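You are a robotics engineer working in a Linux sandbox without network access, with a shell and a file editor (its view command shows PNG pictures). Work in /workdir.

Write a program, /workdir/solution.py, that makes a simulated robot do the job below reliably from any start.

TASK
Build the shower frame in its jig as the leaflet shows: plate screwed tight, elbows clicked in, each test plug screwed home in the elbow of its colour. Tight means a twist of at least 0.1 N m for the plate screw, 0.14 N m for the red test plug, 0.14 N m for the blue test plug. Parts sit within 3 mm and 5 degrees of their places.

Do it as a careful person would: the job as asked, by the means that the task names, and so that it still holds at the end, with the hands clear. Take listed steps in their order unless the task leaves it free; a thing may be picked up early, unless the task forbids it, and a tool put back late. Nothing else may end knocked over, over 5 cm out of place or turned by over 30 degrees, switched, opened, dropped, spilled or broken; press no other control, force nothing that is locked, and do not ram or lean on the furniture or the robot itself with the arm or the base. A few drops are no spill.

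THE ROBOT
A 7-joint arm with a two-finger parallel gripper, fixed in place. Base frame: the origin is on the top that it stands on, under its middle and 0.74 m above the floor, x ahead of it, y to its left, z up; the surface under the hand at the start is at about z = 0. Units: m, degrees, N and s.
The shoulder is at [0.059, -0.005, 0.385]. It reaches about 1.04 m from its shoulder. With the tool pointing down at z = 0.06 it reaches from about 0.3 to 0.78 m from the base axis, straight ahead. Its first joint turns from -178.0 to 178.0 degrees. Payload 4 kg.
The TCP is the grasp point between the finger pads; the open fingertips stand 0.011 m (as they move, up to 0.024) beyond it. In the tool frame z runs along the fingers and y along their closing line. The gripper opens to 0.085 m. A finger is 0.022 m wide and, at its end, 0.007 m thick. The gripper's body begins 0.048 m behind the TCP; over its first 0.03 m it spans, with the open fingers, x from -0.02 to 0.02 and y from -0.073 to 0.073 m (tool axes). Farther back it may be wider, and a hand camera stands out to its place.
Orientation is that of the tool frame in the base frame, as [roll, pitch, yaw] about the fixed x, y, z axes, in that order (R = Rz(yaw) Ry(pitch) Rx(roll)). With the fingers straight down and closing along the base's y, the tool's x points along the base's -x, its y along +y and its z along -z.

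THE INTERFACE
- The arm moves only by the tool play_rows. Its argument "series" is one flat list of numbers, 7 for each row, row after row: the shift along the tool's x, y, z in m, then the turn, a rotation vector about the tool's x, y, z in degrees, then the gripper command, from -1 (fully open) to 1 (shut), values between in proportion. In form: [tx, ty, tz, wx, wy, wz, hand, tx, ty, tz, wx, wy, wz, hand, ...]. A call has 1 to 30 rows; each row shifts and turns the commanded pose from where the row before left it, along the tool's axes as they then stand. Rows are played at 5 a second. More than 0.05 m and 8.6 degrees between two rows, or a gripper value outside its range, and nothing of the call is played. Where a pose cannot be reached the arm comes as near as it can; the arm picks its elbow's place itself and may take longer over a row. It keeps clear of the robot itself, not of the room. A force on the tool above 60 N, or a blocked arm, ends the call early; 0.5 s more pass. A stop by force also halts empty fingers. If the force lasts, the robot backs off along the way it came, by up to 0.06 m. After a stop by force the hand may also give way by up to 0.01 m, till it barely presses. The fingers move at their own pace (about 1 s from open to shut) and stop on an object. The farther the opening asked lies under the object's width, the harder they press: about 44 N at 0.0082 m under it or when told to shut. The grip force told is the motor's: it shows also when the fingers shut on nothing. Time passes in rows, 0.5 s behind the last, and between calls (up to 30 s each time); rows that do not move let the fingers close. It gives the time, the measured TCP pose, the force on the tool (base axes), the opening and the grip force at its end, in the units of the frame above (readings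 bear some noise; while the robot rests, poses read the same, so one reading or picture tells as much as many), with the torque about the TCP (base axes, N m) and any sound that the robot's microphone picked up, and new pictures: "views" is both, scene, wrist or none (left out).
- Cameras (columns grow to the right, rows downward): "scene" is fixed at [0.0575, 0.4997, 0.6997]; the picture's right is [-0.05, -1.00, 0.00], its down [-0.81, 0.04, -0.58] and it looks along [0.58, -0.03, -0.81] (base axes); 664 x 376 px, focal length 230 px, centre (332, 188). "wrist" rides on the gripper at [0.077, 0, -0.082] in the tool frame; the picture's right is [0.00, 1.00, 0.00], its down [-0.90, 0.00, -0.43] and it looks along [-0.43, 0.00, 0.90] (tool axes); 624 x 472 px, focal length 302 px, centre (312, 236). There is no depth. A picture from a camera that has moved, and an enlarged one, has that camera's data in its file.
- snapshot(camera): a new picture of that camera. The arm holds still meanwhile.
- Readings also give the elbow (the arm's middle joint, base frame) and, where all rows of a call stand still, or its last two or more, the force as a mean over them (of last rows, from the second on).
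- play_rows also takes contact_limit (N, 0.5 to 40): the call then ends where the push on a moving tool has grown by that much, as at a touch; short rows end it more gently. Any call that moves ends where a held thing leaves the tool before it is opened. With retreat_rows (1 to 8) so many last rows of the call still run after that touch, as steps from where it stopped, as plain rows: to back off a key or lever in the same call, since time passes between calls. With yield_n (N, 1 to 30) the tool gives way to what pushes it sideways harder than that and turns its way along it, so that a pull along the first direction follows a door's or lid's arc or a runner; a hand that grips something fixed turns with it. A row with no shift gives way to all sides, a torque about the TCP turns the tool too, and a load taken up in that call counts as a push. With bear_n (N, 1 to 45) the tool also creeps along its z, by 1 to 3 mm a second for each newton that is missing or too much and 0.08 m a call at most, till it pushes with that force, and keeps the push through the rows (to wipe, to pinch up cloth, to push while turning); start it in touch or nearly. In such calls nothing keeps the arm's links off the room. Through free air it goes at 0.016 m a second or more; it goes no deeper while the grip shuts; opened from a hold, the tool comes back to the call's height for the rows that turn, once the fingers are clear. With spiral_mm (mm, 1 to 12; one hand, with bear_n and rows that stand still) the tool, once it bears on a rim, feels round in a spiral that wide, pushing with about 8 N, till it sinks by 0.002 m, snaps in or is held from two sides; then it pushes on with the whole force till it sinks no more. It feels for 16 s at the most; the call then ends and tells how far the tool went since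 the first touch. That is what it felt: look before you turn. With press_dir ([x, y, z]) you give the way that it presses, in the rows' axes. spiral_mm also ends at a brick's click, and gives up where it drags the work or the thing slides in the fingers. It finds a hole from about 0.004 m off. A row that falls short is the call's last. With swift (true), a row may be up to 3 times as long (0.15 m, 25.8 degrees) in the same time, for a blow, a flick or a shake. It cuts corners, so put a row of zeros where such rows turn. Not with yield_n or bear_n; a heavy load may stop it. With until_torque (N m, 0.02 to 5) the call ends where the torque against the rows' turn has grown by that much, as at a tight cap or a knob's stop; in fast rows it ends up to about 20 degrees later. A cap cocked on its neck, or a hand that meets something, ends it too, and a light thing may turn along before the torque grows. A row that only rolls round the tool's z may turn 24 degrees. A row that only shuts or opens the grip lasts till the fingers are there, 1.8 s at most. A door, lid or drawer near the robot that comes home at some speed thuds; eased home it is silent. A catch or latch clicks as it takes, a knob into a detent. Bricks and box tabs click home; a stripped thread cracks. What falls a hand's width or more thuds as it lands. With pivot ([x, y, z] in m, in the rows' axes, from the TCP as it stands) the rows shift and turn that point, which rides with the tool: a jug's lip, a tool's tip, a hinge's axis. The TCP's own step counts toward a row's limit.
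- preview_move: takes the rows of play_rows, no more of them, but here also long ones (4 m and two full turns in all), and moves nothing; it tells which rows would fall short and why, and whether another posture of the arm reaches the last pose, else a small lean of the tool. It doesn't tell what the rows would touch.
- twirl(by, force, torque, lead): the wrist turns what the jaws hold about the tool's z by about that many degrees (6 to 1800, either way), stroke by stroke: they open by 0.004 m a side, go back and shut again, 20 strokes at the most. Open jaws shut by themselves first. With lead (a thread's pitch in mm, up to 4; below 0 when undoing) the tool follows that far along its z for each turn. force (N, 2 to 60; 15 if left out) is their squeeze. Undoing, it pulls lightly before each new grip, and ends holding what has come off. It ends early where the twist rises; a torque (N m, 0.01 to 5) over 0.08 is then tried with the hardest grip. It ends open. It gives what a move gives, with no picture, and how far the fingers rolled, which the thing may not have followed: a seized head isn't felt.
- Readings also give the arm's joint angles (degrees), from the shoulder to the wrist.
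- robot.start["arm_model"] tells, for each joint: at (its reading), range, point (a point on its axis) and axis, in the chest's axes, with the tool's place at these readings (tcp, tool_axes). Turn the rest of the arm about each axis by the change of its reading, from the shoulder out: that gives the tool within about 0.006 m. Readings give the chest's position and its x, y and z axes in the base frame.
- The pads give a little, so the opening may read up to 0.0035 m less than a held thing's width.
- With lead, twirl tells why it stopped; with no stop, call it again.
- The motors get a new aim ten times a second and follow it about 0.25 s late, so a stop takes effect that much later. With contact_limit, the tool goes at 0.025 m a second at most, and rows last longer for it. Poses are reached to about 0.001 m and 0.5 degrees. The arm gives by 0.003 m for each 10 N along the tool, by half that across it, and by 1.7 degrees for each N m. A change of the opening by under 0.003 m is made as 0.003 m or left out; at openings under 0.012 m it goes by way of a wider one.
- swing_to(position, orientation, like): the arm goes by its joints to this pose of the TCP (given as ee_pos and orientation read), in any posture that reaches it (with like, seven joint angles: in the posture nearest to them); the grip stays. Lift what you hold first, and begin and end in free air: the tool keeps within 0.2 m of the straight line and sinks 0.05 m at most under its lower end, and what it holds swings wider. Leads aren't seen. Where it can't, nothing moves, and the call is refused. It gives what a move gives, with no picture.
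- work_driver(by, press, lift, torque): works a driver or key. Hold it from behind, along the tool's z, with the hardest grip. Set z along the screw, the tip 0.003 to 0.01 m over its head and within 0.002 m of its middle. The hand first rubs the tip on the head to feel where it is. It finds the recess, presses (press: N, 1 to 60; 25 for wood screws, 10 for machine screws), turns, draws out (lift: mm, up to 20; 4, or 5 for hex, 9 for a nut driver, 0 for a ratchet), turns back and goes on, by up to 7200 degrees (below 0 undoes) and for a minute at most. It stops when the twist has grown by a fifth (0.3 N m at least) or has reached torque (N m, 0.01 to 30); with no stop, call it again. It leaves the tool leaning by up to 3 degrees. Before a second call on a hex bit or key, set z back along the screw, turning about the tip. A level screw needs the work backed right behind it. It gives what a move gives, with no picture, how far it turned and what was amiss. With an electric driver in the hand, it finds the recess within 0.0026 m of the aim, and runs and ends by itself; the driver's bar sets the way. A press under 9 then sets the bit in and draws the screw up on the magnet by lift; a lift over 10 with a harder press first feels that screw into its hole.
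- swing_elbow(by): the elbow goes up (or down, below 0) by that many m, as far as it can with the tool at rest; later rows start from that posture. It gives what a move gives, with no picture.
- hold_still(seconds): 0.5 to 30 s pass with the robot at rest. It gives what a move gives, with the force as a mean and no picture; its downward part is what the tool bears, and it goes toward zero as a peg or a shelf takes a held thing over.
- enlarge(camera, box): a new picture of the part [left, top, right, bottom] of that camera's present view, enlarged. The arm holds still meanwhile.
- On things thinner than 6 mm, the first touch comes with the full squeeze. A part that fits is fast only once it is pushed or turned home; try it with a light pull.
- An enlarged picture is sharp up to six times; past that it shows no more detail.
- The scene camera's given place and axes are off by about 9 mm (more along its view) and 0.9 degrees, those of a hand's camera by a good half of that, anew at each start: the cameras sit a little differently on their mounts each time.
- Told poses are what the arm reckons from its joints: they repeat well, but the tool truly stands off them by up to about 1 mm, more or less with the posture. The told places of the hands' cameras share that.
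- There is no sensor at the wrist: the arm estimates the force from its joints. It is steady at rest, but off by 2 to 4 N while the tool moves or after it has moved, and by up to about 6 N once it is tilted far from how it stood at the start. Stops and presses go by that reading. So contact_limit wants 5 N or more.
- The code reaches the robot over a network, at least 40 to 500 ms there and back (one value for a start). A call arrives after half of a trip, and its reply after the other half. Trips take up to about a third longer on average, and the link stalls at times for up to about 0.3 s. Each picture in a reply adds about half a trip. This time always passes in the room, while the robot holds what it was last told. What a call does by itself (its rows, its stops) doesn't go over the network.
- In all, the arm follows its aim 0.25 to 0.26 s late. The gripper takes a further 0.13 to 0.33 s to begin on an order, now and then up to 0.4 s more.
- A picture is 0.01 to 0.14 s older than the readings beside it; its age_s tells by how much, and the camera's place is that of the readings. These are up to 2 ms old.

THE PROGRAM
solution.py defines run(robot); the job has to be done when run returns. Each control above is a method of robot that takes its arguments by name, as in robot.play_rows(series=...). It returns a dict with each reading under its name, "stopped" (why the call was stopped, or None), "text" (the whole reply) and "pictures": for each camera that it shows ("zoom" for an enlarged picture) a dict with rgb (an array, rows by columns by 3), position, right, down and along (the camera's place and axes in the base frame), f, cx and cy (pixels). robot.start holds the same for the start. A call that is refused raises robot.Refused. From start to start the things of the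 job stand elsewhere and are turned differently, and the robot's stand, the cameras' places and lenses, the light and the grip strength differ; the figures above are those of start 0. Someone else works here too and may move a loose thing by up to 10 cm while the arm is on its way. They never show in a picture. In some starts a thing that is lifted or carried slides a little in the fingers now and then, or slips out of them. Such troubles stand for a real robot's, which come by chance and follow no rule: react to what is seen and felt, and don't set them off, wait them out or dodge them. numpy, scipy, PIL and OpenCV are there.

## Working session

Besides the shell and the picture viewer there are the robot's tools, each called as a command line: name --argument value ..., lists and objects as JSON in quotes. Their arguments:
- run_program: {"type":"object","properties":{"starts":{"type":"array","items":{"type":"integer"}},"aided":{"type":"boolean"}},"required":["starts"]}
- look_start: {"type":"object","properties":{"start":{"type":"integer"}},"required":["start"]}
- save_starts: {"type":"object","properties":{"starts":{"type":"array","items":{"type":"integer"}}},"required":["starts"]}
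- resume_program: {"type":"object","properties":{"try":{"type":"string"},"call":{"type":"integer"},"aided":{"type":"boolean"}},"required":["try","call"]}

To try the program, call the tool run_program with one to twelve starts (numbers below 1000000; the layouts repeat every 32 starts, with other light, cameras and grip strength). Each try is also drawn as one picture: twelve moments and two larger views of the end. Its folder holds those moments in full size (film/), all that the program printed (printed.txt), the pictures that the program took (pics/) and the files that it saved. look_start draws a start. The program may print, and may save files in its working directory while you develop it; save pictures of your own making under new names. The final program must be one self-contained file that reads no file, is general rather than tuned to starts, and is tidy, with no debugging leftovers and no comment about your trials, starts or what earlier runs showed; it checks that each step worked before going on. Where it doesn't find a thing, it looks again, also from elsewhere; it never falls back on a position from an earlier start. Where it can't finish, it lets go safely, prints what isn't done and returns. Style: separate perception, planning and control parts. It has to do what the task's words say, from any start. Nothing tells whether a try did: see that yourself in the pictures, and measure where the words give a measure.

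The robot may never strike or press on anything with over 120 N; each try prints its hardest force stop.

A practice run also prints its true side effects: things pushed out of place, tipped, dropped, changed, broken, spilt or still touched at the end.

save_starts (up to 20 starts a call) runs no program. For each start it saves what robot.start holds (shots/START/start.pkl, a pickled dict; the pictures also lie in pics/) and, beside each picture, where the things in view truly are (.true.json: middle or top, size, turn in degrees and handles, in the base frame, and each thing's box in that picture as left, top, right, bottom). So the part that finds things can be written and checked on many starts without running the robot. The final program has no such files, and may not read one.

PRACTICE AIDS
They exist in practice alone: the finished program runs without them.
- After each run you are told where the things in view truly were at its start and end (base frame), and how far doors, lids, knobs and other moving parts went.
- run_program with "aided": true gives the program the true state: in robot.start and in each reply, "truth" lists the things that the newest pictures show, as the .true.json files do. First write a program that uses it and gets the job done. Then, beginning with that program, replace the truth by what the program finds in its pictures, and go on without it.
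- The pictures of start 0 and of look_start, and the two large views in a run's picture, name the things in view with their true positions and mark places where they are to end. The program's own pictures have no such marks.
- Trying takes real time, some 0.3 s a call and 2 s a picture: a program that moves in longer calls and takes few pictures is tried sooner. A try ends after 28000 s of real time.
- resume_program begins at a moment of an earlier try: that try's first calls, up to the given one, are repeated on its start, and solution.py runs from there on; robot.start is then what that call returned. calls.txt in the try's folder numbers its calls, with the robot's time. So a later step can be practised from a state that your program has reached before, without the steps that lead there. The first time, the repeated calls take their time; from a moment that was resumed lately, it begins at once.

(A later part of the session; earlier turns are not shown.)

```bash
cd /workdir && cat src/70_job.py
```

```text
# =============================================================================
# The job, in the leaflet's order
# =============================================================================

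def either_way(pose):
    return [pose, pose @ turn(EZ, 180)]


def round_about(*radii):
    """Offsets at which to try for a hole: the middle, and then rings round it."""
    return [(0, 0)] + [(radius * np.cos(angle), radius * np.sin(angle)) for ring, radius in enumerate(radii)
                       for angle in np.linspace(0, 2 * np.pi, 5 + 3 * ring)[:-1] + ring]


class Builder(Handler):
    def install(self, thing, grasps, seats, guides, height, entry, tries, peeks=(), snug=None):
        number = self.pick(thing, grasps, seats())
        self.line_up(lambda: seats()[number], height, guides, peeks)
        place = self.lower(seats()[number], entry, tries)
        if snug is not None:
            self.arm.move(shift(*snug) @ place @ inv(self.load.hold), 0.002)
        self.let_go()
        self.refit(thing, [self.sight(thing, self.arm.aim)], 4, 3)
        thing.in_place = True

    def fit_stud(self, stud, side):
        jig = self.scene.jig
        self.install(stud, stud_grasps(), lambda: either_way(jig.pose @ shift(0, side * 135 * MM, 15 * MM)),
                     [jig], 0.04, 0.022, round_about(1.5), [jig.pose[:3, 1] * -side * 0.065 + (0, 0, 0.015)], snug=jig.pose[:3, :3] @ (1.6, 1.6, 0) * MM)

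    def fit_noggin(self, noggin, side):
        scene = self.scene

        def seats():
            ends = []
            for stud in scene.studs:
                far = np.sign(stud.pose[:3, 0] @ scene.jig.pose[:3, 0])
                ends.append(apply(stud.pose, (far * side * 60 * MM, 0, 31 * MM)))
            return either_way(flat(*np.mean(ends, axis=0), heading(ends[1] - ends[0])))

        tries = [(x, 0) for x in (0, 0.6, -0.6, 1.2, -1.2, 1.8, -1.8)]
        self.install(noggin, noggin_grasps(), seats, scene.studs, 0.045, 0.035, tries, [scene.jig.pose[:3, 1] * s * 0.09 + (0, 0, 0.03) for s in SIDES])

    def fit_plate(self):
        scene = self.scene

        def seats():
            return [min(either_way(scene.drilled_noggin.pose @ shift(z=32 * MM)),
                        key=lambda pose: pose[:3, 0] @ scene.jig.pose[:3, 1])]

        self.install(scene.plate, plate_grasps(), seats, [scene.drilled_noggin], 0.02, 0.005, [(0, 0)], [scene.jig.pose[:3, 0] * -0.06 + (0, 0, 0.03)])

    def move_screw_clear(self, screw):
        """Lays a screw where the hand can come at it slantwise."""
        seats = self.planner.clear_spots(screw, lying_screw, slanted_screw_grasps()[:1], self.scene.stand.middle)
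        seat = seats[self.pick(screw, lying_screw_grasps(), seats, feel=True)]
        self.travel(shift(z=0.02) @ seat @ inv(self.load.hold))
        self.lower(seat, 5 * MM, [(0, 0)], 6, 3 * MM)
        self.let_go()

    def stand_screw(self, screw):
        """Takes a lying screw slantwise and lets it down into a hole of the stand."""
        stand = self.scene.stand

        def seats():
            return [stand.pose @ flat(x * MM, 0, 28 * MM, yaw) for x in (-22, 22) for yaw in range(0, 360, 15)]

        if not self.refit(stand, [self.look_down_at(stand.middle, 0.18)], 4):
            self.hunt(stand)
        if screw.pose is None or screw.lost:
            self.hunt(screw)
        if not self.planner.can_take(screw, slanted_screw_grasps(), seats()):
            self.move_screw_clear(screw)
        number = self.pick(screw, slanted_screw_grasps(), seats(), feel=True)
        self.line_up(lambda: seats()[number], 8 * MM, [stand])
        seat = seats()[number]
        tips = apply(seat @ inv(self.load.hold), hand_shape(0.011).probes)[:, 2].min() - stand.pose[2, 3] - 15 * MM
        self.lower(shift(z=-tips) @ seat, 6 * MM + tips, round_about(1.6, 3), 6, 2.5 * MM)
        self.let_go(3 * MM)
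        screw.pose = flat(*seat[:2, 3], stand.pose[2, 3] + 23 * MM, 0)

    def insert_screw(self, screw, side):
        """Takes a screw from the stand and lets it down through the plate into its insert."""
        plate = self.scene.plate
        mouth = plate.pose @ shift(side * 25 * MM)
        mouth[2, 3] = self.scene.drilled_noggin.pose[2, 3] + 32 * MM
        found = fit(bore_shape(), mouth, [self.look_down_at(mouth[:3, 3], 0.15, 0.01)], (2 * MM, 2 * MM, 0, 0, 0, 0))
        if found.support < 0.4:
            raise Trouble("the insert doesn't show through the plate's hole")
        seat = flat(*found.pose[:3, 3], heading(mouth[:3, 0])) @ shift(z=9 * MM)
        screw.pose = flat(*screw.pose[:3, 3], heading(mouth[:3, 0]))
        self.pick(screw, upright_screw_grasps([90]), [seat], height=0.014)
        self.line_up(lambda: seat, 0.016, [])
        self.straighten((0, 0, -0.016))
        self.lower(seat, 0.014, round_about(1.4, 2.6), 6, 2.5 * MM)
        self.let_go(2 * MM)
        screw.pose = seat

    def tighten_screw(self, screw):
        plate, arm = self.scene.plate, self.arm
        arm.grip(17 * MM)
        self.travel(tool_down(screw.pose[:3, 3] + (0, 0, 0.04), heading(screw.pose[:3, 0]) + 90))
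        self.refit(screw, [self.look_at(screw)], 0.5, 3)
        self.drive_home(screw, screw.pose[:3, 3], self.scene.drilled_noggin.pose[2, 3] + 35 * MM, 0, 19 * MM, 1.25 * MM, 0.18)
        arm.move(shift(z=0.04) @ arm.aim, 0.01)

    def fit_elbow(self, colour):
        scene, arm, elbow = self.scene, self.arm, self.scene.elbows[colour]

        def seats():
            ring = apply(scene.plate.pose, ((75 if colour == "blue" else -75) * MM, 0, 0))
            clip = min(apply(scene.clip_noggin.pose, [(s * 75 * MM, 0, 0) for s in SIDES]),
                       key=lambda point: np.linalg.norm(point - ring))
            return [flat(*ring[:2], scene.drilled_noggin.pose[2, 3] + 35 * MM, heading(clip - ring))]

        self.refit(scene.plate, [self.look_down_at(scene.plate.middle, 0.2)], 3, 0.3)
        self.pick(elbow, elbow_grasps(), seats())
        self.line_up(lambda: seats()[0], 0.03, [])
        arm.settle(shift(z=0.012) @ seats()[0] @ inv(self.load.hold))
        arm.move(shift(z=-2 * MM) @ seats()[0] @ inv(self.load.hold), 0.0015, contact_limit=8)
        log("left", (arm.pose @ self.load.hold - seats()[0])[:3, 3] * 1e3)
        self.look()
        for _ in range(5):
            arm.move(shift(z=-3 * MM) @ arm.aim, 0.0015, rest=2)
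            log("left", (arm.pose @ self.load.hold - seats()[0])[:3, 3] * 1e3)
        self.look()
        arm.move(seats()[0] @ inv(self.load.hold), 0.003)
        self.let_go()
        self.refit(elbow, [self.sight(elbow, arm.aim)], 3, 3)

    def fit_plug(self, colour):
        scene, arm, plug, elbow = self.scene, self.arm, self.scene.plugs[colour], self.scene.elbows[colour]
        seats = [flat(*elbow.pose[:2, 3], elbow.pose[2, 3] + 40 * MM, yaw) for yaw in range(0, 360, 30)]
        seat = seats[self.pick(plug, plug_grasps(), seats)]
        self.line_up(lambda: seat, 0.015, [])
        arm.settle(shift(z=0.004) @ seat @ inv(self.load.hold))
        arm.move(shift(z=-12 * MM) @ seat @ inv(self.load.hold), 0.0015, contact_limit=7)
        log("left", (arm.pose @ self.load.hold - seat)[:3, 3] * 1e3)
        self.let_go()
        self.refit(plug, [self.look_at(plug)], 1, 2)

    def steps(self):
        scene = self.scene

        def order_studs():
            scene.studs.sort(key=lambda stud: (inv(scene.jig.pose) @ stud.pose)[1, 3])

        return [("survey", self.survey), ("order", order_studs),
                ("right stud", lambda: self.fit_stud(scene.studs[0], -1)),
                ("left stud", lambda: self.fit_stud(scene.studs[1], 1)),
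                ("drilled noggin", lambda: self.fit_noggin(scene.drilled_noggin, 1)),
                ("clip noggin", lambda: self.fit_noggin(scene.clip_noggin, -1)),
                ("plate", self.fit_plate),
                ("stand 1", lambda: self.stand_screw(scene.screws[0])),
                ("insert 1", lambda: self.insert_screw(scene.screws[0], -1)),
                ("stand 2", lambda: self.stand_screw(scene.screws[1])),
                ("insert 2", lambda: self.insert_screw(scene.screws[1], 1)),
                ("tighten 1", lambda: self.tighten_screw(scene.screws[0])),
                ("tighten 2", lambda: self.tighten_screw(scene.screws[1])),
                ("red elbow", lambda: self.fit_elbow("red")),
                ("blue elbow", lambda: self.fit_elbow("blue")),
                ("red plug", lambda: self.fit_plug("red"))]
```

```bash
cd /workdir && cat src/10_geometry.py src/20_parts.py src/22_patterns.py
```

```text
import collections
import functools
import itertools

import cv2
import numpy as np
from scipy import ndimage
from scipy.optimize import least_squares
from scipy.spatial.transform import Rotation

MM = 0.001
EX, EY, EZ = np.eye(3)


class Trouble(Exception):
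    """A step did not work out; the message tells what was seen or felt."""


# =============================================================================
# Geometry: poses are 4 x 4 matrices, lengths in metres, angles in degrees
# =============================================================================

def shift(x=0.0, y=0.0, z=0.0):
    pose = np.eye(4)
    pose[:3, 3] = x, y, z
    return pose


def turn(axis, degrees):
    pose = np.eye(4)
    pose[:3, :3] = cv2.Rodrigues(np.asarray(axis, float) * np.radians(degrees))[0]
    return pose


def twist(six):
    """Pose from a shift and a rotation vector in radians."""
    pose = shift(*six[:3])
    pose[:3, :3] = cv2.Rodrigues(np.array(six[3:6], float))[0]
    return pose


def flat(x, y, z, yaw):
    return shift(x, y, z) @ turn(EZ, yaw)


def inv(pose):
    out = np.eye(4)
    out[:3, :3] = pose[:3, :3].T
    out[:3, 3] = -pose[:3, :3].T @ pose[:3, 3]
    return out


def apply(pose, points):
    return np.asarray(points, float) @ pose[:3, :3].T + pose[:3, 3]


def rotvec(matrix):
    return Rotation.from_matrix(matrix[:3, :3]).as_rotvec()


def unit(v):
    return v / np.maximum(np.linalg.norm(v, axis=-1, keepdims=True), 1e-12)


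def wrap(degrees, period=360.0):
    return (degrees + period / 2) % period - period / 2


def heading(v):
    return float(np.degrees(np.arctan2(v[1], v[0])))


def angle_between(a, b):
    return float(np.degrees(np.arccos(np.clip(unit(a) @ unit(b), -1, 1))))


def gap(a, b):
    """Distance and angle between two poses."""
    return (float(np.linalg.norm(a[:3, 3] - b[:3, 3])),
            float(np.degrees(np.linalg.norm(rotvec(inv(a) @ b)))))


def blend(a, b, share):
    out = a @ twist([0, 0, 0, *(share * rotvec(inv(a) @ b))])
    out[:3, 3] = a[:3, 3] + share * (b[:3, 3] - a[:3, 3])
    return out


def tool_down(position, yaw):
    """Fingers straight down, the camera's side of the hand towards the heading yaw."""
    return flat(*position, yaw) @ turn(EX, 180)


class Shape:
    """A rigid thing, given in millimetres: edges that show in pictures and convex solids."""

    def __init__(self, spacing=3.0):
        self.spacing = spacing
        self.points, self.tangents = np.zeros((0, 3)), np.zeros((0, 3))
        self.rods, self.solids, self.corners = [], [], []

    def line(self, a, b, spacing=None):
        a, b = np.array(a, float), np.array(b, float)
        count = max(1, round(np.linalg.norm(b - a) / (spacing or self.spacing)))
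        share = (np.arange(count)[:, None] + 0.5) / count
        return self._edges(a + share * (b - a), np.tile(unit(b - a), (count, 1)))

    def loop(self, corners, spacing=None):
        for a, b in zip(corners, np.roll(corners, -1, axis=0)):
            self.line(a, b, spacing)
        return self

    def circle(self, centre, radius, axis=2, spacing=None):
        count = max(12, int(2 * np.pi * radius / (spacing or self.spacing)))
        out = self._ring(count, axis)
        return self._edges(np.array(centre) + radius * out, np.cross(np.eye(3)[axis], out))

    def prism(self, outline, axis, low, high, edges=True, solid=True):
        """An outline in the two other axes, drawn out along the given one."""
        ends = [np.insert(np.array(outline, float), axis, end, axis=1) for end in (low, high)]
        if edges:
            self.loop(ends[0]).loop(ends[1])
            for a, b in zip(*ends):
                self.line(a, b)
        if solid:
            normals = unit(np.cross(np.roll(ends[0], -1, axis=0) - ends[0], np.eye(3)[axis]))
            normals *= np.sign(np.sum(normals * (ends[0] - ends[0].mean(0)), axis=1))[:, None]
            offsets = np.r_[np.sum(normals * ends[0], axis=1), high, -low]
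            self.solids.append((np.vstack([normals, np.eye(3)[axis], -np.eye(3)[axis]]), offsets * MM))
            self.corners.append(np.vstack(ends) * MM)
        return self

    def box(self, x, y, z, edges=True):
        outline = [(x[0], y[0]), (x[1], y[0]), (x[1], y[1]), (x[0], y[1])]
        return self.prism(outline, 2, min(z), max(z), edges)

    def rod(self, centre, radius, axis, low, high, rims=(0, 1), solid=True):
        """A cylinder along an axis, round the centre given in the two other axes."""
        ends = [np.insert(np.array(centre, float), axis, end) for end in (low, high)]
        for i in rims:
            self.circle(ends[i], radius, axis)
        count = max(1, round((high - low) / self.spacing))
        share = (np.arange(count)[:, None] + 0.5) / count
        self.rods.append(((ends[0] + share * (ends[1] - ends[0])) * MM, np.eye(3)[axis], radius * MM))
        if solid:
            outline = np.delete(self._ring(12, axis), axis, axis=1) * radius + centre
            self.prism(outline, axis, low, high, edges=False)
        return self

    def outline_from(self, eye):
        """Edge points and their tangents, with the flanks of the cylinders as seen from eye."""
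        points, tangents = [self.points], [self.tangents]
        for spine, axis, radius in self.rods:
            to_eye = eye - spine[0]
            to_eye = to_eye - axis * (to_eye @ axis)
            near = radius / max(np.linalg.norm(to_eye), 1e-9)
            if near < 0.8:
                for side in (-1, 1):
                    out = near * unit(to_eye) + side * np.sqrt(1 - near ** 2) * np.cross(axis, unit(to_eye))
                    points.append(spine + radius * out)
                    tangents.append(np.tile(axis, (len(spine), 1)))
        return np.vstack(points), np.vstack(tangents)

    def hides(self, eye, points, grow=-0.25 * MM):
        """Which points lie behind or in the shape as seen from eye (all in the shape's axes)."""
        hidden = np.zeros(len(points), bool)
        for normals, offsets in self.solids:
            rate = (points - eye) @ normals.T
            rate[np.abs(rate) < 1e-12] = 1e-12
            share = (offsets + grow - normals @ eye) / rate
            enter = np.where(rate < 0, share, 0).max(1)
            hidden |= enter < np.where(rate > 0, share, 1).min(1).clip(max=1)
        return hidden

    def distance(self, points):
        """About how far each point lies outside the shape (below zero: inside)."""
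        return np.min([(points @ normals.T - offsets).max(1) for normals, offsets in self.solids], axis=0)

    def bounds(self):
        corners = np.vstack(self.corners)
        return corners.min(0), corners.max(0)

    def probes(self):
        """Points along the edges of the solids, with which to feel for collisions."""
        points = []
        for corners in self.corners:
            ends = corners.reshape(2, -1, 3)
            partners = np.vstack([np.roll(ends, 1, axis=1).reshape(-1, 3), ends[1]])
            for a, b in zip(np.vstack([corners, ends[0]]), partners):
                length = np.linalg.norm(b - a)
                points.append(np.linspace(a, b, 2 + int(length / max(8 * MM, length / 25))))
        return np.unique(np.vstack(points).round(5), axis=0)

    def _edges(self, points, tangents):
        self.points = np.vstack([self.points, points * MM])
        self.tangents = np.vstack([self.tangents, tangents])
        return self

    @staticmethod
    def _ring(count, axis):
        angles = np.arange(count) * 2 * np.pi / count
        return np.insert(np.c_[np.cos(angles), np.sin(angles)], axis, 0, axis=1)


# =============================================================================
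# The kit: shapes in millimetres, each standing on z = 0, and where they belong
# =============================================================================

SIDES = (-1, 1)
COLOURS = ("red", "blue")


def jig_shape():
    shape = Shape(4).box((-128, 128), (-182, 182), (0, 15))
    for stud, s in itertools.product((-135, 135), SIDES):
        stop = [(0, 15), (0, 29), (3, 33), (16, 33), (16, 15)]
        shape.prism([(stud + s * (19.8 + a), z) for a, z in stop], 0, -30, 30)
        shape.prism([(s * (110.8 + a), z) for a, z in stop], 1, stud - 19, stud + 19)
    return shape


def stand_shape():
    """The block with two holes, in which a screw can be stood upright."""
    shape = Shape(2).box((-40, 40), (-18, 18), (0, 15))
    return shape.circle((-22, 0, 15), 3.5, spacing=0.7).circle((22, 0, 15), 3.5, spacing=0.7)


def stud_shape():
    housing = [(24.5, 63), (23, 61.4), (23, 47), (-23, 47), (-23, 61.4), (-24.5, 63)]
    outline = [(-110, 0), (110, 0), (110, 63), *[(at + x, z) for at in (60, -60) for x, z in housing], (-110, 63)]
    shape = Shape().prism(outline, 1, -19, 19, solid=False).box((-110, 110), (-19, 19), (0, 47), False)
    for x in ((-110, -84), (-36, 36), (84, 110)):
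        shape.box(x, (-19, 19), (0, 63), False)
    return shape


def noggin_shape():
    notch = [(19.4, 0), (19.4, 16), (-19.4, 16), (-19.4, 0)]
    outline = [(-170, 32), (170, 32), (170, 0), *[(at + x, z) for at in (135, -135) for x, z in notch], (-170, 0)]
    shape = Shape().prism(outline, 1, -22.5, 22.5, solid=False).box((-170, 170), (-22.5, 22.5), (16, 32), False)
    for x in ((-170, -154.4), (-115.6, 115.6), (154.4, 170)):
        shape.box(x, (-22.5, 22.5), (0, 32), False)
    return shape


def with_inserts(shape):
    for x, radius in itertools.product((-25, 25), (3.3, 6.05)):
        shape.circle((x, 0, 32), radius, spacing=1)
    return shape


def with_clips(shape):
    shape.spacing = 2
    jaw = [(13, 32), (13, 57), (11, 57), (8, 52.7), (8, 41)]
    for at in (-75, 75):
        outline = [(at + x, z) for x, z in jaw] + [(at - x, z) for x, z in jaw[::-1]]
        shape.prism(outline, 1, -8, 8, solid=False).box((at - 13, at + 13), (-8, 8), (32, 41), False)
        for s in SIDES:
            shape.prism([(at + s * x, z) for x, z in jaw[:4] + [(8, 32)]], 1, -8, 8, edges=False)
    return shape


def plate_shape():
    """The blue ring lies towards +x, the long flange towards +y."""
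    shape = Shape(2.5).box((-103.7, 103.7), (-26, 26), (0, 3))
    shape.box((-103.7, 103.7), (23.8, 26), (3, 19)).box((-45.3, 45.3), (-26, -23.8), (3, 19))
    for s in SIDES:
        shape.circle((s * 25, 0, 3), 3.95, spacing=0.8)
        for radius in (18.75, 22):
            shape.circle((s * 75, 0, 7), radius, spacing=2)
    return shape


def screw_shape():
    """The head sits on z = 0 and the shank hangs below it."""
    shape = Shape(0.4).rod((0, 0), 5.42, 2, 0, 2.9).rod((0, 0), 2.85, 2, -15.2, 0, ())
    return shape.circle((0, 0, 4.15), 4.3).circle((0, 0, -16), 2.2)


def lying_screw(x, y, z, yaw):
    """The pose of a screw that rests on its head's rim and its tip, the head towards yaw."""
    return flat(x, y, z + 5.4 * MM, yaw) @ turn(EY, 79)


def bore_shape():
    """The mouth of a threaded insert."""
    return Shape(0.4).circle((0, 0, 0), 3.3)


def elbow_shape():
    """The socket stands on the origin and the tail runs along +x."""
    shape = Shape(2).rod((0, 0), 18, 2, 0, 4).rod((0, 0), 13.8, 2, 4, 40, (1,)).circle((0, 0, 40), 11)
    shape.rod((0, 14), 9.1, 0, 14, 32, (1,)).rod((0, 14), 7.5, 0, 32, 150, ()).rod((0, 14), 14, 0, 150, 180)
    return shape.circle((50, 0, 14), 7.55, 0).circle((85, 0, 14), 7.55, 0)


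def plug_shape():
    """The wing runs along x."""
    shape = Shape(1.2).rod((0, 0), 10.3, 2, 0, 12.3, (0,)).rod((0, 0), 16, 2, 12.3, 16.5)
    return shape.box((-16.7, 16.7), (-4.8, 4.8), (16.5, 37))


def leaflet_shape():
    """The leaflet leans back along +x from its foot at the origin."""
    shape = Shape(8).loop([(0, -210, 1), (0, 210, 1), (190, 210, 265), (190, -210, 265)])
    return shape.prism([(0, 0), (195, 0), (195, 267), (188, 267), (0, 3)], 1, -210, 210, edges=False)


def driver_shape():
    """The handle lies round the origin and the shaft runs along +x."""
    shape = Shape().rod((0, 15), 3, 0, 54, 150, ()).rod((0, 15), 15, 0, -35, 5, (), solid=False)
    return shape.box((-54, 54), (-18, 18), (0, 33), False)


def room_shape():
    """The limits of the work area, behind the jig and to its right."""
    shape = Shape().box((450, 2000), (-2000, 2000), (-1000, 2000), False)
    return shape.box((-2000, 2000), (-2000, -720), (-1000, 2000), False)


def pedestal_shape():
    """The robot's own foot, base plate, column and mast."""
    shape = Shape().box((-120, 124), (-133, 220), (72, 104), False).rod((25, 0), 85, 2, 0, 72, ())
    return shape.rod((60, 0), 52, 2, 104, 440, ()).rod((-40, 175), 45, 2, 104, 900, ())


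def fingertip(opening):
    """How far the fingertips stand beyond the TCP at an opening."""
    return MM * float(np.interp(opening / MM, (0, 11, 30, 50, 60, 70, 78, 85),
                                (24.3, 24.2, 23.3, 20.8, 18.8, 16.2, 13.6, 11)))


@functools.lru_cache(maxsize=64)
def hand_shape(opening, whole=False):
    """The fingers in the tool frame, or the whole hand with its cameras and the wrist."""
    half, tip = opening / MM / 2, fingertip(opening) / MM
    shape = Shape().box((-20, 20), (-38, 38), (-80, -48 if whole else -60), False)
    for s in SIDES:
        shape.box((-11, 11), sorted((s * half, s * (half + 7))), (tip - 38, tip), False)
        rib = [(6, tip - 12), (12, tip - 17), (28, tip - 46), (6, tip - 46)]
        shape.prism([(s * (half + y), z) for y, z in rib], 0, -9, 9, edges=False)
        links = [(half + 1, tip - 48), (half + 3, tip - 38), (half + 14, tip - 38), (half + 32, tip - 48),
                 (min(half + 58, 73), -75), (8, -80)]
        shape.prism([(s * y, z) for y, z in links], 0, -20, 20, edges=False)
    if whole:
        shape.rod((0, 0), 39, 2, -125, -76, ()).rod((0, 0), 47, 2, -350, -125, ())
        shape.box((55, 99), (-18, 18), (-115, -66), False).box((28, 74), (-48, 48), (-178, -113), False)
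        shape.box((-68, -30), (-22, 22), (-117, -62), False)
    return shape


def pad_edges(opening):
    """The crisp edges of the two finger pads in the tool frame."""
    shape, half, tip = Shape(0.8), opening / MM / 2, fingertip(opening) / MM
    for s in SIDES:
        shape.line((-11, s * half, tip - 30), (-11, s * half, tip - 6))
        shape.line((-5, s * half, tip), (5, s * half, tip))
        shape.line((11, s * (half + 1.52), tip - 35), (11, s * (half + 1.52), tip - 6))
        shape.line((11, s * (half + 6.53), tip - 33), (11, s * (half + 6.53), tip - 6))
        shape.line((11, s * (half + 2.5), tip - 37.5), (11, s * (half + 6), tip - 37.5), 0.3)
    return shape


# A pattern is a list of (colour, height, weight, points): where a colour shows from above, or must not.

def patch(colour, z, weight, x, y, count=(5, 3)):
    """A grid of points in a rectangle, the middle one first."""
    points = np.array(list(itertools.product(np.linspace(*x, count[0]), np.linspace(*y, count[1]))))
    return colour, z * MM, weight, np.vstack([points.mean(0), points]) * MM


def halo(colour, z, weight, x, radius):
    angles = np.arange(16) * np.pi / 8
    return colour, z * MM, weight, np.c_[x + radius * np.cos(angles), radius * np.sin(angles)] * MM


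def wood_pattern(x, y, z):
    pattern = [patch("wood", z, 1, (4 - x, x - 4), (4 - y, y - 4), (9, 5))]
    for s in SIDES:
        pattern += [patch("wood", z, -0.2, (-x, x), (s * (y + 5), s * (y + 9)), (7, 2)),
                    patch("wood", z, -0.2, (s * (x + 5), s * (x + 12)), (6 - y, y - 6), (2, 4))]
    return pattern


def plate_pattern():
    return [halo("blue", 6, 1, 75, 20.4), halo("red", 6, 1, -75, 20.4), halo("blue", 6, -1, 75, 10),
            halo("red", 6, -1, -75, 10), halo("blue", 6, -0.5, 75, 29), halo("red", 6, -0.5, -75, 29)]


def elbow_pattern(colour):
    return [patch(colour, 18, 0.35, (153, 177), (-9, 9)), patch(colour, 18, 0.35, (53, 82), (-4, 4)),
            patch("brass", 18, 0.4, (-11, 11), (-11, 11)), patch(colour, 18, -0.2, (185, 192), (-8, 8), (2, 3))]


def plug_pattern(colour):
    return [patch(colour, 18, 1, (-10, 10), (-10, 10), (4, 4)), halo(colour, 18, -1.5, 0, 27)]


def leaflet_pattern():
    pattern = [patch("paper", 6, 0.5, (4, 8), (-204, 204), (2, 15)),
               patch("paper", 6, -0.5, (-12, -6), (-204, 204), (2, 15))]
    for s in SIDES:
        pattern += [patch("paper", 18, 0.25, (6, 20), (s * 200, s * 205), (3, 2)),
                    patch("paper", 18, -0.25, (6, 20), (s * 215, s * 222), (3, 2))]
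    return pattern


def driver_pattern():
    return [patch("orange", 18, 0.35, (-48, -34), (-9, 9)), patch("dark", 18, 0.35, (-22, 22), (-9, 9)),
            patch("orange", 18, 0.35, (34, 48), (-9, 9)), patch("orange", 18, -0.3, (-62, -58), (-9, 9)),
            patch("orange", 18, -0.3, (58, 62), (-9, 9))]
```

```bash
cd /workdir && cat src/30_perception.py src/32_finding.py src/34_scene.py
```

```text
# =============================================================================
# Perception: pictures of the hand's camera, and shapes fitted to their edges
# =============================================================================

class Camera:
    """The hand's camera and its place in the tool frame, which is told only roughly."""

    def __init__(self):
        self.mount = shift(0.077, 0, -0.082) @ turn(EZ, 90) @ turn(EX, -25.5)

    def calibrate(self, views):
        """Corrects the mount from the finger pads and from overlapping views. Returns the bench's height."""
        middle = np.median([view.rgb for view in views], axis=0).astype(np.uint8)
        fingers = View(dict(views[0].picture, rgb=middle), np.eye(4), views[0].opening, self)
        pads = pad_edges(fingers.opening)

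        def shift_to_pads(starts, slack):
            fits = [fit(pads, shift(*(start * self.mount[:3, 2])), [fingers], (*slack, 0, 0, 0),
                        frame=self.mount, free=True) for start in starts]
            best = max(fits, key=lambda found: found.support)
            if best.support < 0.5:
                raise Trouble("the finger pads don't show clearly enough to calibrate the camera")
            self.mount = inv(best.pose) @ self.mount

        def meet(rotation):
            a, b = (tools[pairs[:, i].astype(int)] @ twist([0, 0, 0, *rotation]) @ self.mount for i in (0, 1))
            ray_a = unit(np.einsum("nij,nj->ni", a[:, :3, :3], pairs[:, 2:5]))
            ray_b = unit(np.einsum("nij,nj->ni", b[:, :3, :3], pairs[:, 5:8]))
            across, base = np.cross(ray_a, ray_b), b[:, :3, 3] - a[:, :3, 3]
            sine = np.linalg.norm(across, axis=1).clip(1e-6)
            reach = np.sum(np.cross(base, ray_b) * across, axis=1) / sine ** 2
            return np.sum(base * across, axis=1) / sine, a[:, 2, 3] + reach * ray_a[:, 2], sine

        shift_to_pads(np.arange(-30, 31, 6) * MM, (0.018, 0.018, 0.005))
        tools, pairs = np.array([view.tool for view in views]), match_features(views)
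        miss, height, sine = meet(np.zeros(3))
        pairs = pairs[(np.abs(miss) < 0.03) & (sine > 0.2) & (np.abs(height - 0.1) < 0.2)]
        if len(pairs) < 30:
            raise Trouble("too few features to calibrate the camera")
        for _ in range(2):
            found = least_squares(lambda x: meet(x)[0], np.zeros(3), loss="cauchy", f_scale=0.7 * MM, x_scale=0.01)
            self.mount = twist([0, 0, 0, *found.x]) @ self.mount
            shift_to_pads([0], (MM, MM, MM))
        miss, height, _ = meet(np.zeros(3))
        return float(np.median(np.r_[0, height[(np.abs(miss) < 1.5 * MM) & (np.abs(height) < 4 * MM)]]))


class View:
    """A picture with the state of the hand when it was taken."""

    def __init__(self, picture, tool, opening, camera, load=None):
        self.picture, self.tool, self.opening, self.camera = picture, tool, opening, camera
        self.load = load
        self.rgb = np.asarray(picture["rgb"], np.uint8)
        self.focal, self.centre = picture["f"], np.array([picture["cx"], picture["cy"]]) - 0.5
        self.size = np.array(self.rgb.shape[1::-1])
        self.tone = cv2.GaussianBlur(np.sqrt(self.rgb.astype(np.float32) + 10), (0, 0), 0.7)
        self.hand = hand_shape(round(opening, 4))

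    @property
    def pose(self):
        return self.tool @ self.camera.mount

    def project(self, points):
        """Pixels and depths of points in the base frame."""
        local = apply(inv(self.pose), points)
        depth = local[:, 2].clip(min=1e-3)
        return local[:, :2] / depth[:, None] * self.focal + self.centre, depth

    def rays(self, pixels):
        """Directions through pixels, in the camera's axes."""
        return np.c_[(np.asarray(pixels) - self.centre) / self.focal, np.ones(len(pixels))]

    def carried(self, apart_from):
        """The thing in the fingers as a (shape, pose) pair in a list, unless it has the given shape."""
        if self.load is None or self.load.thing.shape is apart_from:
            return []
        return [(self.load.thing.shape, self.tool @ self.load.hold)]

    def shows(self, points, others=()):
        """Which points lie in the picture and behind neither the hand nor one of the (shape, pose) pairs."""
        pixels, depth = self.project(points)
        seen = (depth > 0.02) & np.all((pixels > 3) & (pixels < self.size - 4), axis=1)
        eye = self.pose[:3, 3]
        for shape, pose, grow in [(self.hand, self.tool, 1 * MM)] + [(*other, -0.25 * MM) for other in others]:
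            seen[seen] = ~shape.hides(apply(inv(pose), eye), apply(inv(pose), points[seen]), grow)
        return seen

    def open_pixels(self, others=()):
        """A mask of the pixels that the hand and the (shape, pose) pairs leave free."""
        mask = np.full(self.rgb.shape[:2], 255, np.uint8)
        for shape, pose, rim in [(self.hand, self.tool, 12)] + [(*other, 4) for other in others]:
            for corners in shape.corners:
                pixels, depth = self.project(apply(pose, corners))
                if shape is self.hand or depth.min() > 0.02:
                    hull = cv2.convexHull(pixels.clip(-5000, 5000).round().astype(np.int32))
                    cv2.polylines(cv2.fillConvexPoly(mask, hull, 0), [hull], True, 0, rim)
        return mask

    def box_round(self, points):
        """The part of the picture to enlarge so as to see these points in detail."""
        pixels = self.project(points)[0]
        low, high = pixels.min(0), pixels.max(0)
        size = self.size * np.clip(((high - low + 16) / self.size).max(), 1 / 6, 1)
        corner = np.clip((low + high - size) / 2, 0, self.size - size)
        return [int(v) for v in (*corner, *(corner + size))]

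    def edges_across(self, pixels, normals, reach):
        """Offsets (in pixels) and strengths (0 to 1) of the edges that cross each normal."""
        steps = np.arange(-reach - 2, reach + 3, dtype=np.float32)
        profile = 0
        for aside in (-1.5, 0, 1.5):
            at = (pixels + aside * normals[:, ::-1] * (-1, 1))[:, None] + steps[:, None] * normals[:, None]
            profile = profile + cv2.remap(self.tone, at.astype(np.float32), None, cv2.INTER_LINEAR,
                                          borderMode=cv2.BORDER_REPLICATE) / 3
        slope = np.linalg.norm(profile[:, 2:] - profile[:, :-2], axis=2)
        before, here, after = slope[:, :-2], slope[:, 1:-1], slope[:, 2:]
        peak = (here > before) & (here >= after)
        offsets = steps[2:-2] + peak * 0.5 * (before - after) / np.where(peak, before - 2 * here + after, -1)
        strengths = peak * here ** 2 / (here ** 2 + 0.6 ** 2)
        best = np.argsort(-strengths, axis=1)[:, :12]
        pad = ((0, 0), (0, 12 - best.shape[1]))
        return np.pad(np.take_along_axis(offsets, best, 1), pad), np.pad(np.take_along_axis(strengths, best, 1), pad)


def match_features(views):
    """Rows of two view numbers and the two rays along which they see the same spot."""
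    sift, found, pairs = cv2.SIFT_create(1800, contrastThreshold=0.01, enable_precise_upscale=True), [], []
    for view in views:
        spots, codes = sift.detectAndCompute(cv2.cvtColor(view.rgb, cv2.COLOR_RGB2GRAY), view.open_pixels())
        found.append((view.rays([spot.pt for spot in spots]), codes))
    for i, j in itertools.combinations(range(len(views)), 2):
        for best, second in cv2.BFMatcher().knnMatch(found[i][1], found[j][1], k=2):
            if best.distance < 0.72 * second.distance:
                pairs.append((i, j, *found[i][0][best.queryIdx], *found[j][0][best.trainIdx]))
    return np.array(pairs).reshape(-1, 8)


Fit = collections.namedtuple("Fit", "pose support count")


def gather_edges(shape, pose, views, frame, reach, others, free):
    """For each edge point in sight: its motion per change of the frame, nearby edges, and a pixel's size."""
    rows = []
    for view in views:
        eye = apply(inv(pose), view.pose[:3, 3])
        points, tangents = shape.outline_from(eye)
        seen = ~shape.hides(eye, points)
        points, tangents = apply(pose, points[seen]), tangents[seen] @ pose[:3, :3].T
        seen = np.ones(len(points), bool) if free else view.shows(points, [*others, *view.carried(shape)])
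        sight = unit(points - view.pose[:3, 3])
        seen &= np.linalg.norm(np.cross(sight, tangents), axis=1) > 0.3
        if seen.sum() < 3:
            continue
        points, normals = points[seen], unit(np.cross(sight[seen], tangents[seen]))
        pixels, depth = view.project(points)
        along = unit(view.project(points + 0.1 * MM * tangents[seen])[0] - pixels)
        across = along[:, ::-1] * (-1, 1)
        pixel = 0.1 * MM / np.sum((view.project(points + 0.1 * MM * normals)[0] - pixels) * across, axis=1)
        across, pixel = across * np.sign(pixel)[:, None], np.abs(pixel)
        offsets, strengths = view.edges_across(pixels, across, int(np.clip(reach / np.median(pixel), 4, 90)))
        motion = np.c_[normals @ frame[:3, :3], np.cross(points - frame[:3, 3], normals) @ frame[:3, :3]]
        rows.append((motion, offsets * pixel[:, None], strengths, pixel))
    return [np.concatenate(part) for part in zip(*rows)]


def search_grid(motion, offsets, strengths, slack, levers, blur):
    """The change within the slack that lays the most edge points on edges."""
    pick = np.unique(np.linspace(0, len(motion) - 1, 500).astype(int))
    counts = np.where(slack * levers > blur, np.ceil(slack * levers / blur), 0).astype(int)
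    grid = np.array(list(itertools.product(*[np.linspace(-s, s, 2 * n + 1) if n else [0]
                                             for s, n in zip(slack, counts)])), np.float32)
    moved = grid @ motion[pick].T.astype(np.float32) / (blur / 2)
    half = int(np.abs(moved).max()) + 1
    apart = (offsets[pick, None, :] - (np.arange(-half, half + 1) * blur / 2)[None, :, None]) / blur
    table = (strengths[pick, None, :] * np.exp(-0.5 * apart ** 2)).max(2).astype(np.float32)
    scores = table[np.arange(len(pick)), (moved + half + 0.5).astype(np.int32)].mean(1)
    return grid[np.argmax(scores - 0.004 * np.sum((grid / slack.clip(1e-9)) ** 2, axis=1))].astype(float)


def fit(shape, pose, views, slack, others=(), frame=None, free=False):
    """Moves a shape till its edges lie on those in the views.

    slack tells how far it may be off: three shifts and three turns (degrees) in the frame, which is the
    shape's own unless given. The support is the share of the edge points in sight that found an edge.
    """
    frame = pose if frame is None else frame
    slack = np.r_[slack[:3], np.radians(slack[3:])]
    arms = apply(inv(frame) @ pose, np.vstack([shape.points, *[rod[0] for rod in shape.rods]]))
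    levers = np.r_[1, 1, 1, [np.delete(np.abs(arms), i, 1).max() for i in range(3)]]
    loose, total, window = slack > 0, np.zeros(6), slack.copy()
    for _ in range(6):
        place = frame @ twist(total)
        span = np.linalg.norm(window * levers)
        edges = gather_edges(shape, place @ inv(frame) @ pose, views, place, span + 1 * MM, others, free)
        if not edges:
            return Fit(pose, 0.0, 0)
        motion, offsets, strengths, pixel = edges
        fine = np.hypot(0.7 * pixel, 0.15 * MM)
        wide = np.sort(window * levers)[::-1]
        blur = max(np.median(fine), wide[0] / 12, wide[3], np.prod(wide[:3]) ** (1 / 3) / 9)
        change = search_grid(motion, offsets, strengths, window, levers, blur)
        for width in np.geomspace(blur, blur / 3, 6):
            width = np.maximum(fine, width)
            pull = strengths * np.exp(-0.5 * ((offsets - (motion @ change)[:, None]) / width[:, None]) ** 2)
            nearest = np.take_along_axis(offsets, pull.argmax(1)[:, None], 1)[:, 0]
            weights, prior = pull.max(1) / width ** 2 / 4, 1 / slack[loose] ** 2
            normal = motion[:, loose].T @ (motion[:, loose] * weights[:, None]) + np.diag(prior)
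            change[loose] = np.linalg.solve(normal, motion[:, loose].T @ (weights * nearest) - prior * total[loose])
        total += change
        if blur <= np.median(fine) and np.abs(change * levers).max() < np.median(fine):
            break
        window = np.minimum(window, (2.5 * blur if blur > np.median(fine) else 0) / levers)
    return Fit(frame @ twist(total) @ inv(frame) @ pose, float(pull.max(1).mean()), len(pixel))


# -----------------------------------------------------------------------------
# Finding things: colour patterns on charts of the bench, confirmed by their edges
# -----------------------------------------------------------------------------

def ramp(values, zero, one):
    return np.clip((values - zero) / (one - zero), 0, 1)


def colour_classes(rgb, bench):
    """How much each pixel belongs to each colour of the kit, judged against the bench's own colour."""
    logs = np.log(rgb.astype(np.float32) + 8) - np.log(bench.astype(np.float32) + 8)
    light, red, blue = logs[..., 1], logs[..., 0] - logs[..., 1], logs[..., 2] - logs[..., 1]
    glare = 0.5 * ramp(rgb[..., 0].astype(np.float32), 200, 245)
    return {
        "wood": ramp(red - blue + glare, 0.22, 0.45) * ramp(red, 0.7, 0.5) * ramp(blue, -1.1, -0.85)
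        * ramp(light, -1.2, -0.8),
        "brass": ramp(blue, -0.6, -0.95) * ramp(red, 0.8, 0.55),
        "red": ramp(red + 0.5 * blue.clip(max=0), 0.1, 0.7),
        "blue": ramp(blue - red, 0.1, 0.7),
        "orange": ramp(red, 0.3, 0.5) * ramp(red, 1.0, 0.8) * ramp(blue, -0.2, -0.4),
        "dark": ramp(light, -0.25, -0.55) * ramp(np.abs(red - blue), 0.6, 0.4),
        "paper": ramp(light, 0.1, 0.35) * ramp(red - blue, 0.5, 0.35),
    }


class Chart:
    """What a set of views shows, seen from straight above at any height over the bench."""

    CELL = 3 * MM

    def __init__(self, views, level, low, high):
        self.views, self.level, self.low = views, level, np.array(low)
        axes = [np.arange(a, b, self.CELL) for a, b in zip(low, high)]
        self.cells = np.stack(np.meshgrid(*axes, indexing="ij"), axis=-1)
        self.masks = [view.open_pixels() for view in views]
        self.maps, self.layers = {}, {}
        self.classes = []

    def balance(self, bench=None):
        """Sorts the pixels by colour. Returns the bench's colour: the commonest, unless it is given."""
        if bench is None:
            rgb = np.vstack([cv2.remap(view.rgb, pixels, None, cv2.INTER_NEAREST)[seen][::7]
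                             for view, (pixels, seen) in zip(self.views, self.projections(0))]).astype(float)
            warmth = np.log((rgb[:, 0] + 8) / (rgb[:, 2] + 8))
            bench = np.median(rgb[warmth < np.percentile(warmth, 45)], axis=0)
        self.classes = [colour_classes(view.rgb, bench) for view in self.views]
        return bench

    def projections(self, height):
        if height not in self.maps:
            points = np.insert(self.cells.reshape(-1, 2), 2, self.level + height, axis=1)
            pixels = [view.project(points)[0].reshape(self.cells.shape).astype(np.float32) for view in self.views]
            self.maps[height] = [(at, cv2.remap(mask, at, None, cv2.INTER_NEAREST) > 0)
                                 for at, mask in zip(pixels, self.masks)]
        return self.maps[height]

    def layer(self, colour, height):
        """How much each cell shows a colour at a height. Wood has to show from the bench up to there."""
        if (colour, height) not in self.layers:
            self.layers[colour, height] = 1
            for z in (0, height, height) if colour == "wood" else (height,):
                total = sum(cv2.remap(classes[colour], pixels, None, cv2.INTER_LINEAR) * seen
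                            for classes, (pixels, seen) in zip(self.classes, self.projections(z)))
                count = sum(seen.astype(np.float32) for _, seen in self.projections(z))
                self.layers[colour, height] *= total / np.maximum(count, 1)
        return self.layers[colour, height]

    def match(self, pattern, yaws, allowed, count):
        """The best (score, pose) pairs of a pattern, among the places that allowed(points) lets through."""
        mask = allowed(self.cells.reshape(-1, 2)).reshape(self.cells.shape[:2])
        layers = [self.layer(colour, height) * mask for colour, height, _, _ in pattern]
        spots = np.argwhere(layers[0] > 0.25)
        spots = spots[::len(spots) // 9000 + 1]
        anchor, found = pattern[0][3][0], []
        for yaw in yaws if len(spots) else ():
            rotation, scores = turn(EZ, yaw)[:2, :2], 0
            for layer, (_, _, weight, points) in zip(layers, pattern):
                index = spots[:, None] + ((points - anchor) @ rotation.T / self.CELL).round().astype(int)
                scores += weight * layer.take(index[..., 0] * layer.shape[1] + index[..., 1], mode="clip").mean(1)
            origins = self.low + spots * self.CELL - rotation @ anchor
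            for _ in range(count):
                best = scores.argmax()
                found.append((scores[best], *origins[best], yaw))
                scores[np.linalg.norm(origins - origins[best], axis=1) < 0.03] = -9
        chosen = []
        for score, x, y, yaw in sorted(found, reverse=True):
            if score > 0 and all(np.hypot(x - pose[0, 3], y - pose[1, 3]) > 0.03 for _, pose in chosen):
                chosen.append((float(score), flat(x, y, self.level, yaw)))
        return chosen[:count]

    def specks(self, others, allowed, count):
        """Places where something small stands out from the bench in all views that see them."""
        total, weight = 0, 0
        for view, (pixels, _) in zip(self.views, self.projections(4 * MM)):
            free = view.open_pixels(others) > 0
            light = np.log(view.rgb.astype(np.float32).mean(2) + 8)
            smooth = cv2.GaussianBlur(light * free, (0, 0), 7) / cv2.GaussianBlur(free + 1e-6, (0, 0), 7)
            filled = np.where(free, light, smooth)
            ground = cv2.medianBlur((filled * 45).clip(0, 255).astype(np.uint8), 19) / 45
            detail = cv2.GaussianBlur(filled, (0, 0), 0.7) - cv2.GaussianBlur(filled, (0, 0), 2)
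            contrast = np.abs(detail).clip(max=0.12) + 0.5 * (ground - cv2.GaussianBlur(filled, (0, 0), 1)).clip(0, 0.3)
            seen = cv2.remap(free.astype(np.float32), pixels, None, cv2.INTER_LINEAR)
            total = total + cv2.remap(contrast.astype(np.float32), pixels, None, cv2.INTER_LINEAR) * seen
            weight = weight + seen
        mean = total / (weight + 0.5)
        energy = ndimage.gaussian_filter(mean, 1.3)
        strokes = [cv2.line(np.zeros((15, 15), np.uint8), (7 - x, 7 - y), (7 + x, 7 + y), 1)
                   for x, y in [(7, k) for k in range(-7, 7, 2)] + [(k, 7) for k in range(-5, 9, 2)]]
        energy -= np.max([cv2.morphologyEx(energy, cv2.MORPH_OPEN, stroke) for stroke in strokes], axis=0)
        peaks = energy == ndimage.maximum_filter(energy, 7)
        peaks[peaks] = allowed(self.cells[peaks])
        return [np.r_[spot, self.level] for spot in self.cells[peaks][np.argsort(-energy[peaks])[:count]]]


class Thing:
    """Something on the bench, with its pose as last seen."""

    def __init__(self, name, shape, pattern=None, yaws=(0,), slack=(8, 6, 3), spins=(0,), sure=0.38):
        self.name, self.shape, self.pattern, self.yaws, self.spins = name, shape, pattern, yaws, spins
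        self.sure = sure
        self.slack = (slack[0] * MM, slack[1] * MM, 0, 0, 0, slack[2])
        self.pose, self.marks = None, None
        self.size = float(np.ptp(shape.bounds, axis=0).max())
        self.lost = self.in_place = False

    @property
    def middle(self):
        return apply(self.pose, np.mean(self.shape.bounds, axis=0))


class Scene:
    """Where the jig, the kit and the things round them are."""

    def __init__(self):
        def board(name, shape, x, y, z, step):
            return Thing(name, shape, wood_pattern(x, y, z), range(-90, 90, step), (12, 7, step + 1))

        self.level, self.bench_colour = 0.0, None
        self.room, self.pedestal = room_shape(), pedestal_shape()
        self.jig = board("jig", jig_shape(), 128, 182, 15, 3)
        self.stand = board("screw stand", stand_shape(), 40, 18, 15, 8)
        self.leaflet = Thing("leaflet", leaflet_shape(), leaflet_pattern(), range(-90, 90, 2), (8, 20, 2))
        self.driver = Thing("screwdriver", driver_shape(), driver_pattern(), range(0, 360, 4), (3, 5, 6), (0, 180), 0.25)
        self.clip_noggin = board("clip noggin", with_clips(noggin_shape()), 170, 22.5, 32, 2)
        self.drilled_noggin = board("drilled noggin", with_inserts(noggin_shape()), 170, 22.5, 32, 2)
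        self.clip_noggin.marks, self.drilled_noggin.marks = with_clips(Shape()), with_inserts(Shape())
        self.studs = [board(f"{which} stud", stud_shape(), 110, 19, 55, 3) for which in ("first", "second")]
        self.plate = Thing("mixer plate", plate_shape(), plate_pattern(), range(0, 360, 2), (5, 5, 3))
        self.elbows = {colour: Thing(f"{colour} elbow", elbow_shape(), elbow_pattern(colour), range(0, 360, 3))
                       for colour in COLOURS}
        self.plugs = {colour: Thing(f"{colour} test plug", plug_shape(), plug_pattern(colour), slack=(6, 6, 14),
                                    spins=range(0, 180, 20)) for colour in COLOURS}
        self.screws = [Thing(f"{which} plate screw", screw_shape()) for which in ("first", "second")]
        self.things = [self.jig, self.leaflet, self.drilled_noggin, self.clip_noggin, *self.studs, self.stand,
                       self.plate, *self.elbows.values(), *self.plugs.values(), self.driver, *self.screws]

    def bodies(self, *without):
        """The (shape, pose) pairs of what stands on the bench."""
        return [(self.pedestal, np.eye(4))] + [(thing.shape, thing.pose) for thing in self.things
                                               if thing.pose is not None and thing not in without]

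    def chart(self, views, centre=(0.3, 0.05), span=(0.65, 0.9)):
        chart = Chart(views, self.level, np.subtract(centre, span), np.add(centre, span))
        self.bench_colour = chart.balance(self.bench_colour)
        return chart

    def vacant(self, spots, *without):
        """Which spots lie on the bench and under none of the known things."""
        points = np.insert(spots, 2, 0, axis=1)
        if self.jig.pose is None:
            return np.linalg.norm(spots, axis=1) < 0.6
        x, y, _ = apply(inv(self.jig.pose), points).T
        vacant = (x > -0.4) & (x < 0.41) & (np.abs(y) < 0.66)
        for shape, pose in self.bodies(*without)[1:]:
            local = apply(inv(pose), points)[:, :2]
            vacant &= np.any((local < shape.bounds[0][:2]) | (local > shape.bounds[1][:2]), axis=1)
        return vacant

    def search(self, chart, thing):
        """Looks for a thing on a chart and keeps the pose at which its edges show best."""
        matches = chart.match(thing.pattern, thing.yaws, lambda spots: self.vacant(spots, thing), 4)
        others = self.bodies(thing)
        fits = [fit(thing.shape, pose @ turn(EZ, spin), chart.views, thing.slack, others)
                for score, pose in matches if score > 0.6 * matches[0][0] for spin in thing.spins]
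        fits = [found for found in fits if found.support * min(1, found.count / 200) > thing.sure]
        if thing.marks:
            fits = [fit(thing.marks, found.pose, chart.views, np.zeros(6), others) for found in fits]
            fits = [found for found in fits if found.support > 0.3]
        thing.pose = max(fits, key=lambda found: found.support).pose if fits else None
        return thing.pose is not None

    def specks(self, chart):
        """Spots on a chart at which a screw may lie, the likeliest first."""
        def allowed(spots):
            return self.vacant(spots, *self.screws) & (self.pedestal.distance(np.insert(spots, 2, 0.07, axis=1)) > 0.02)

        return chart.specks(self.bodies(*self.screws), allowed, 8)

    def search_screw(self, screw, point, views):
        """Looks for a screw that lies near a point."""
        others, slack = self.bodies(screw), (9 * MM, 9 * MM, 0, 0, 0, 11)
        starts = [lying_screw(*point, yaw) @ shift(z=5 * MM) for yaw in range(0, 360, 20)]
        found = max((fit(screw.shape, pose, views, slack, others, shift(*point)) for pose in starts),
                    key=lambda found: found.support * min(1, found.count / 150))
        screw.pose = found.pose if found.support * min(1, found.count / 150) > screw.sure else None
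        return screw.pose is not None
```

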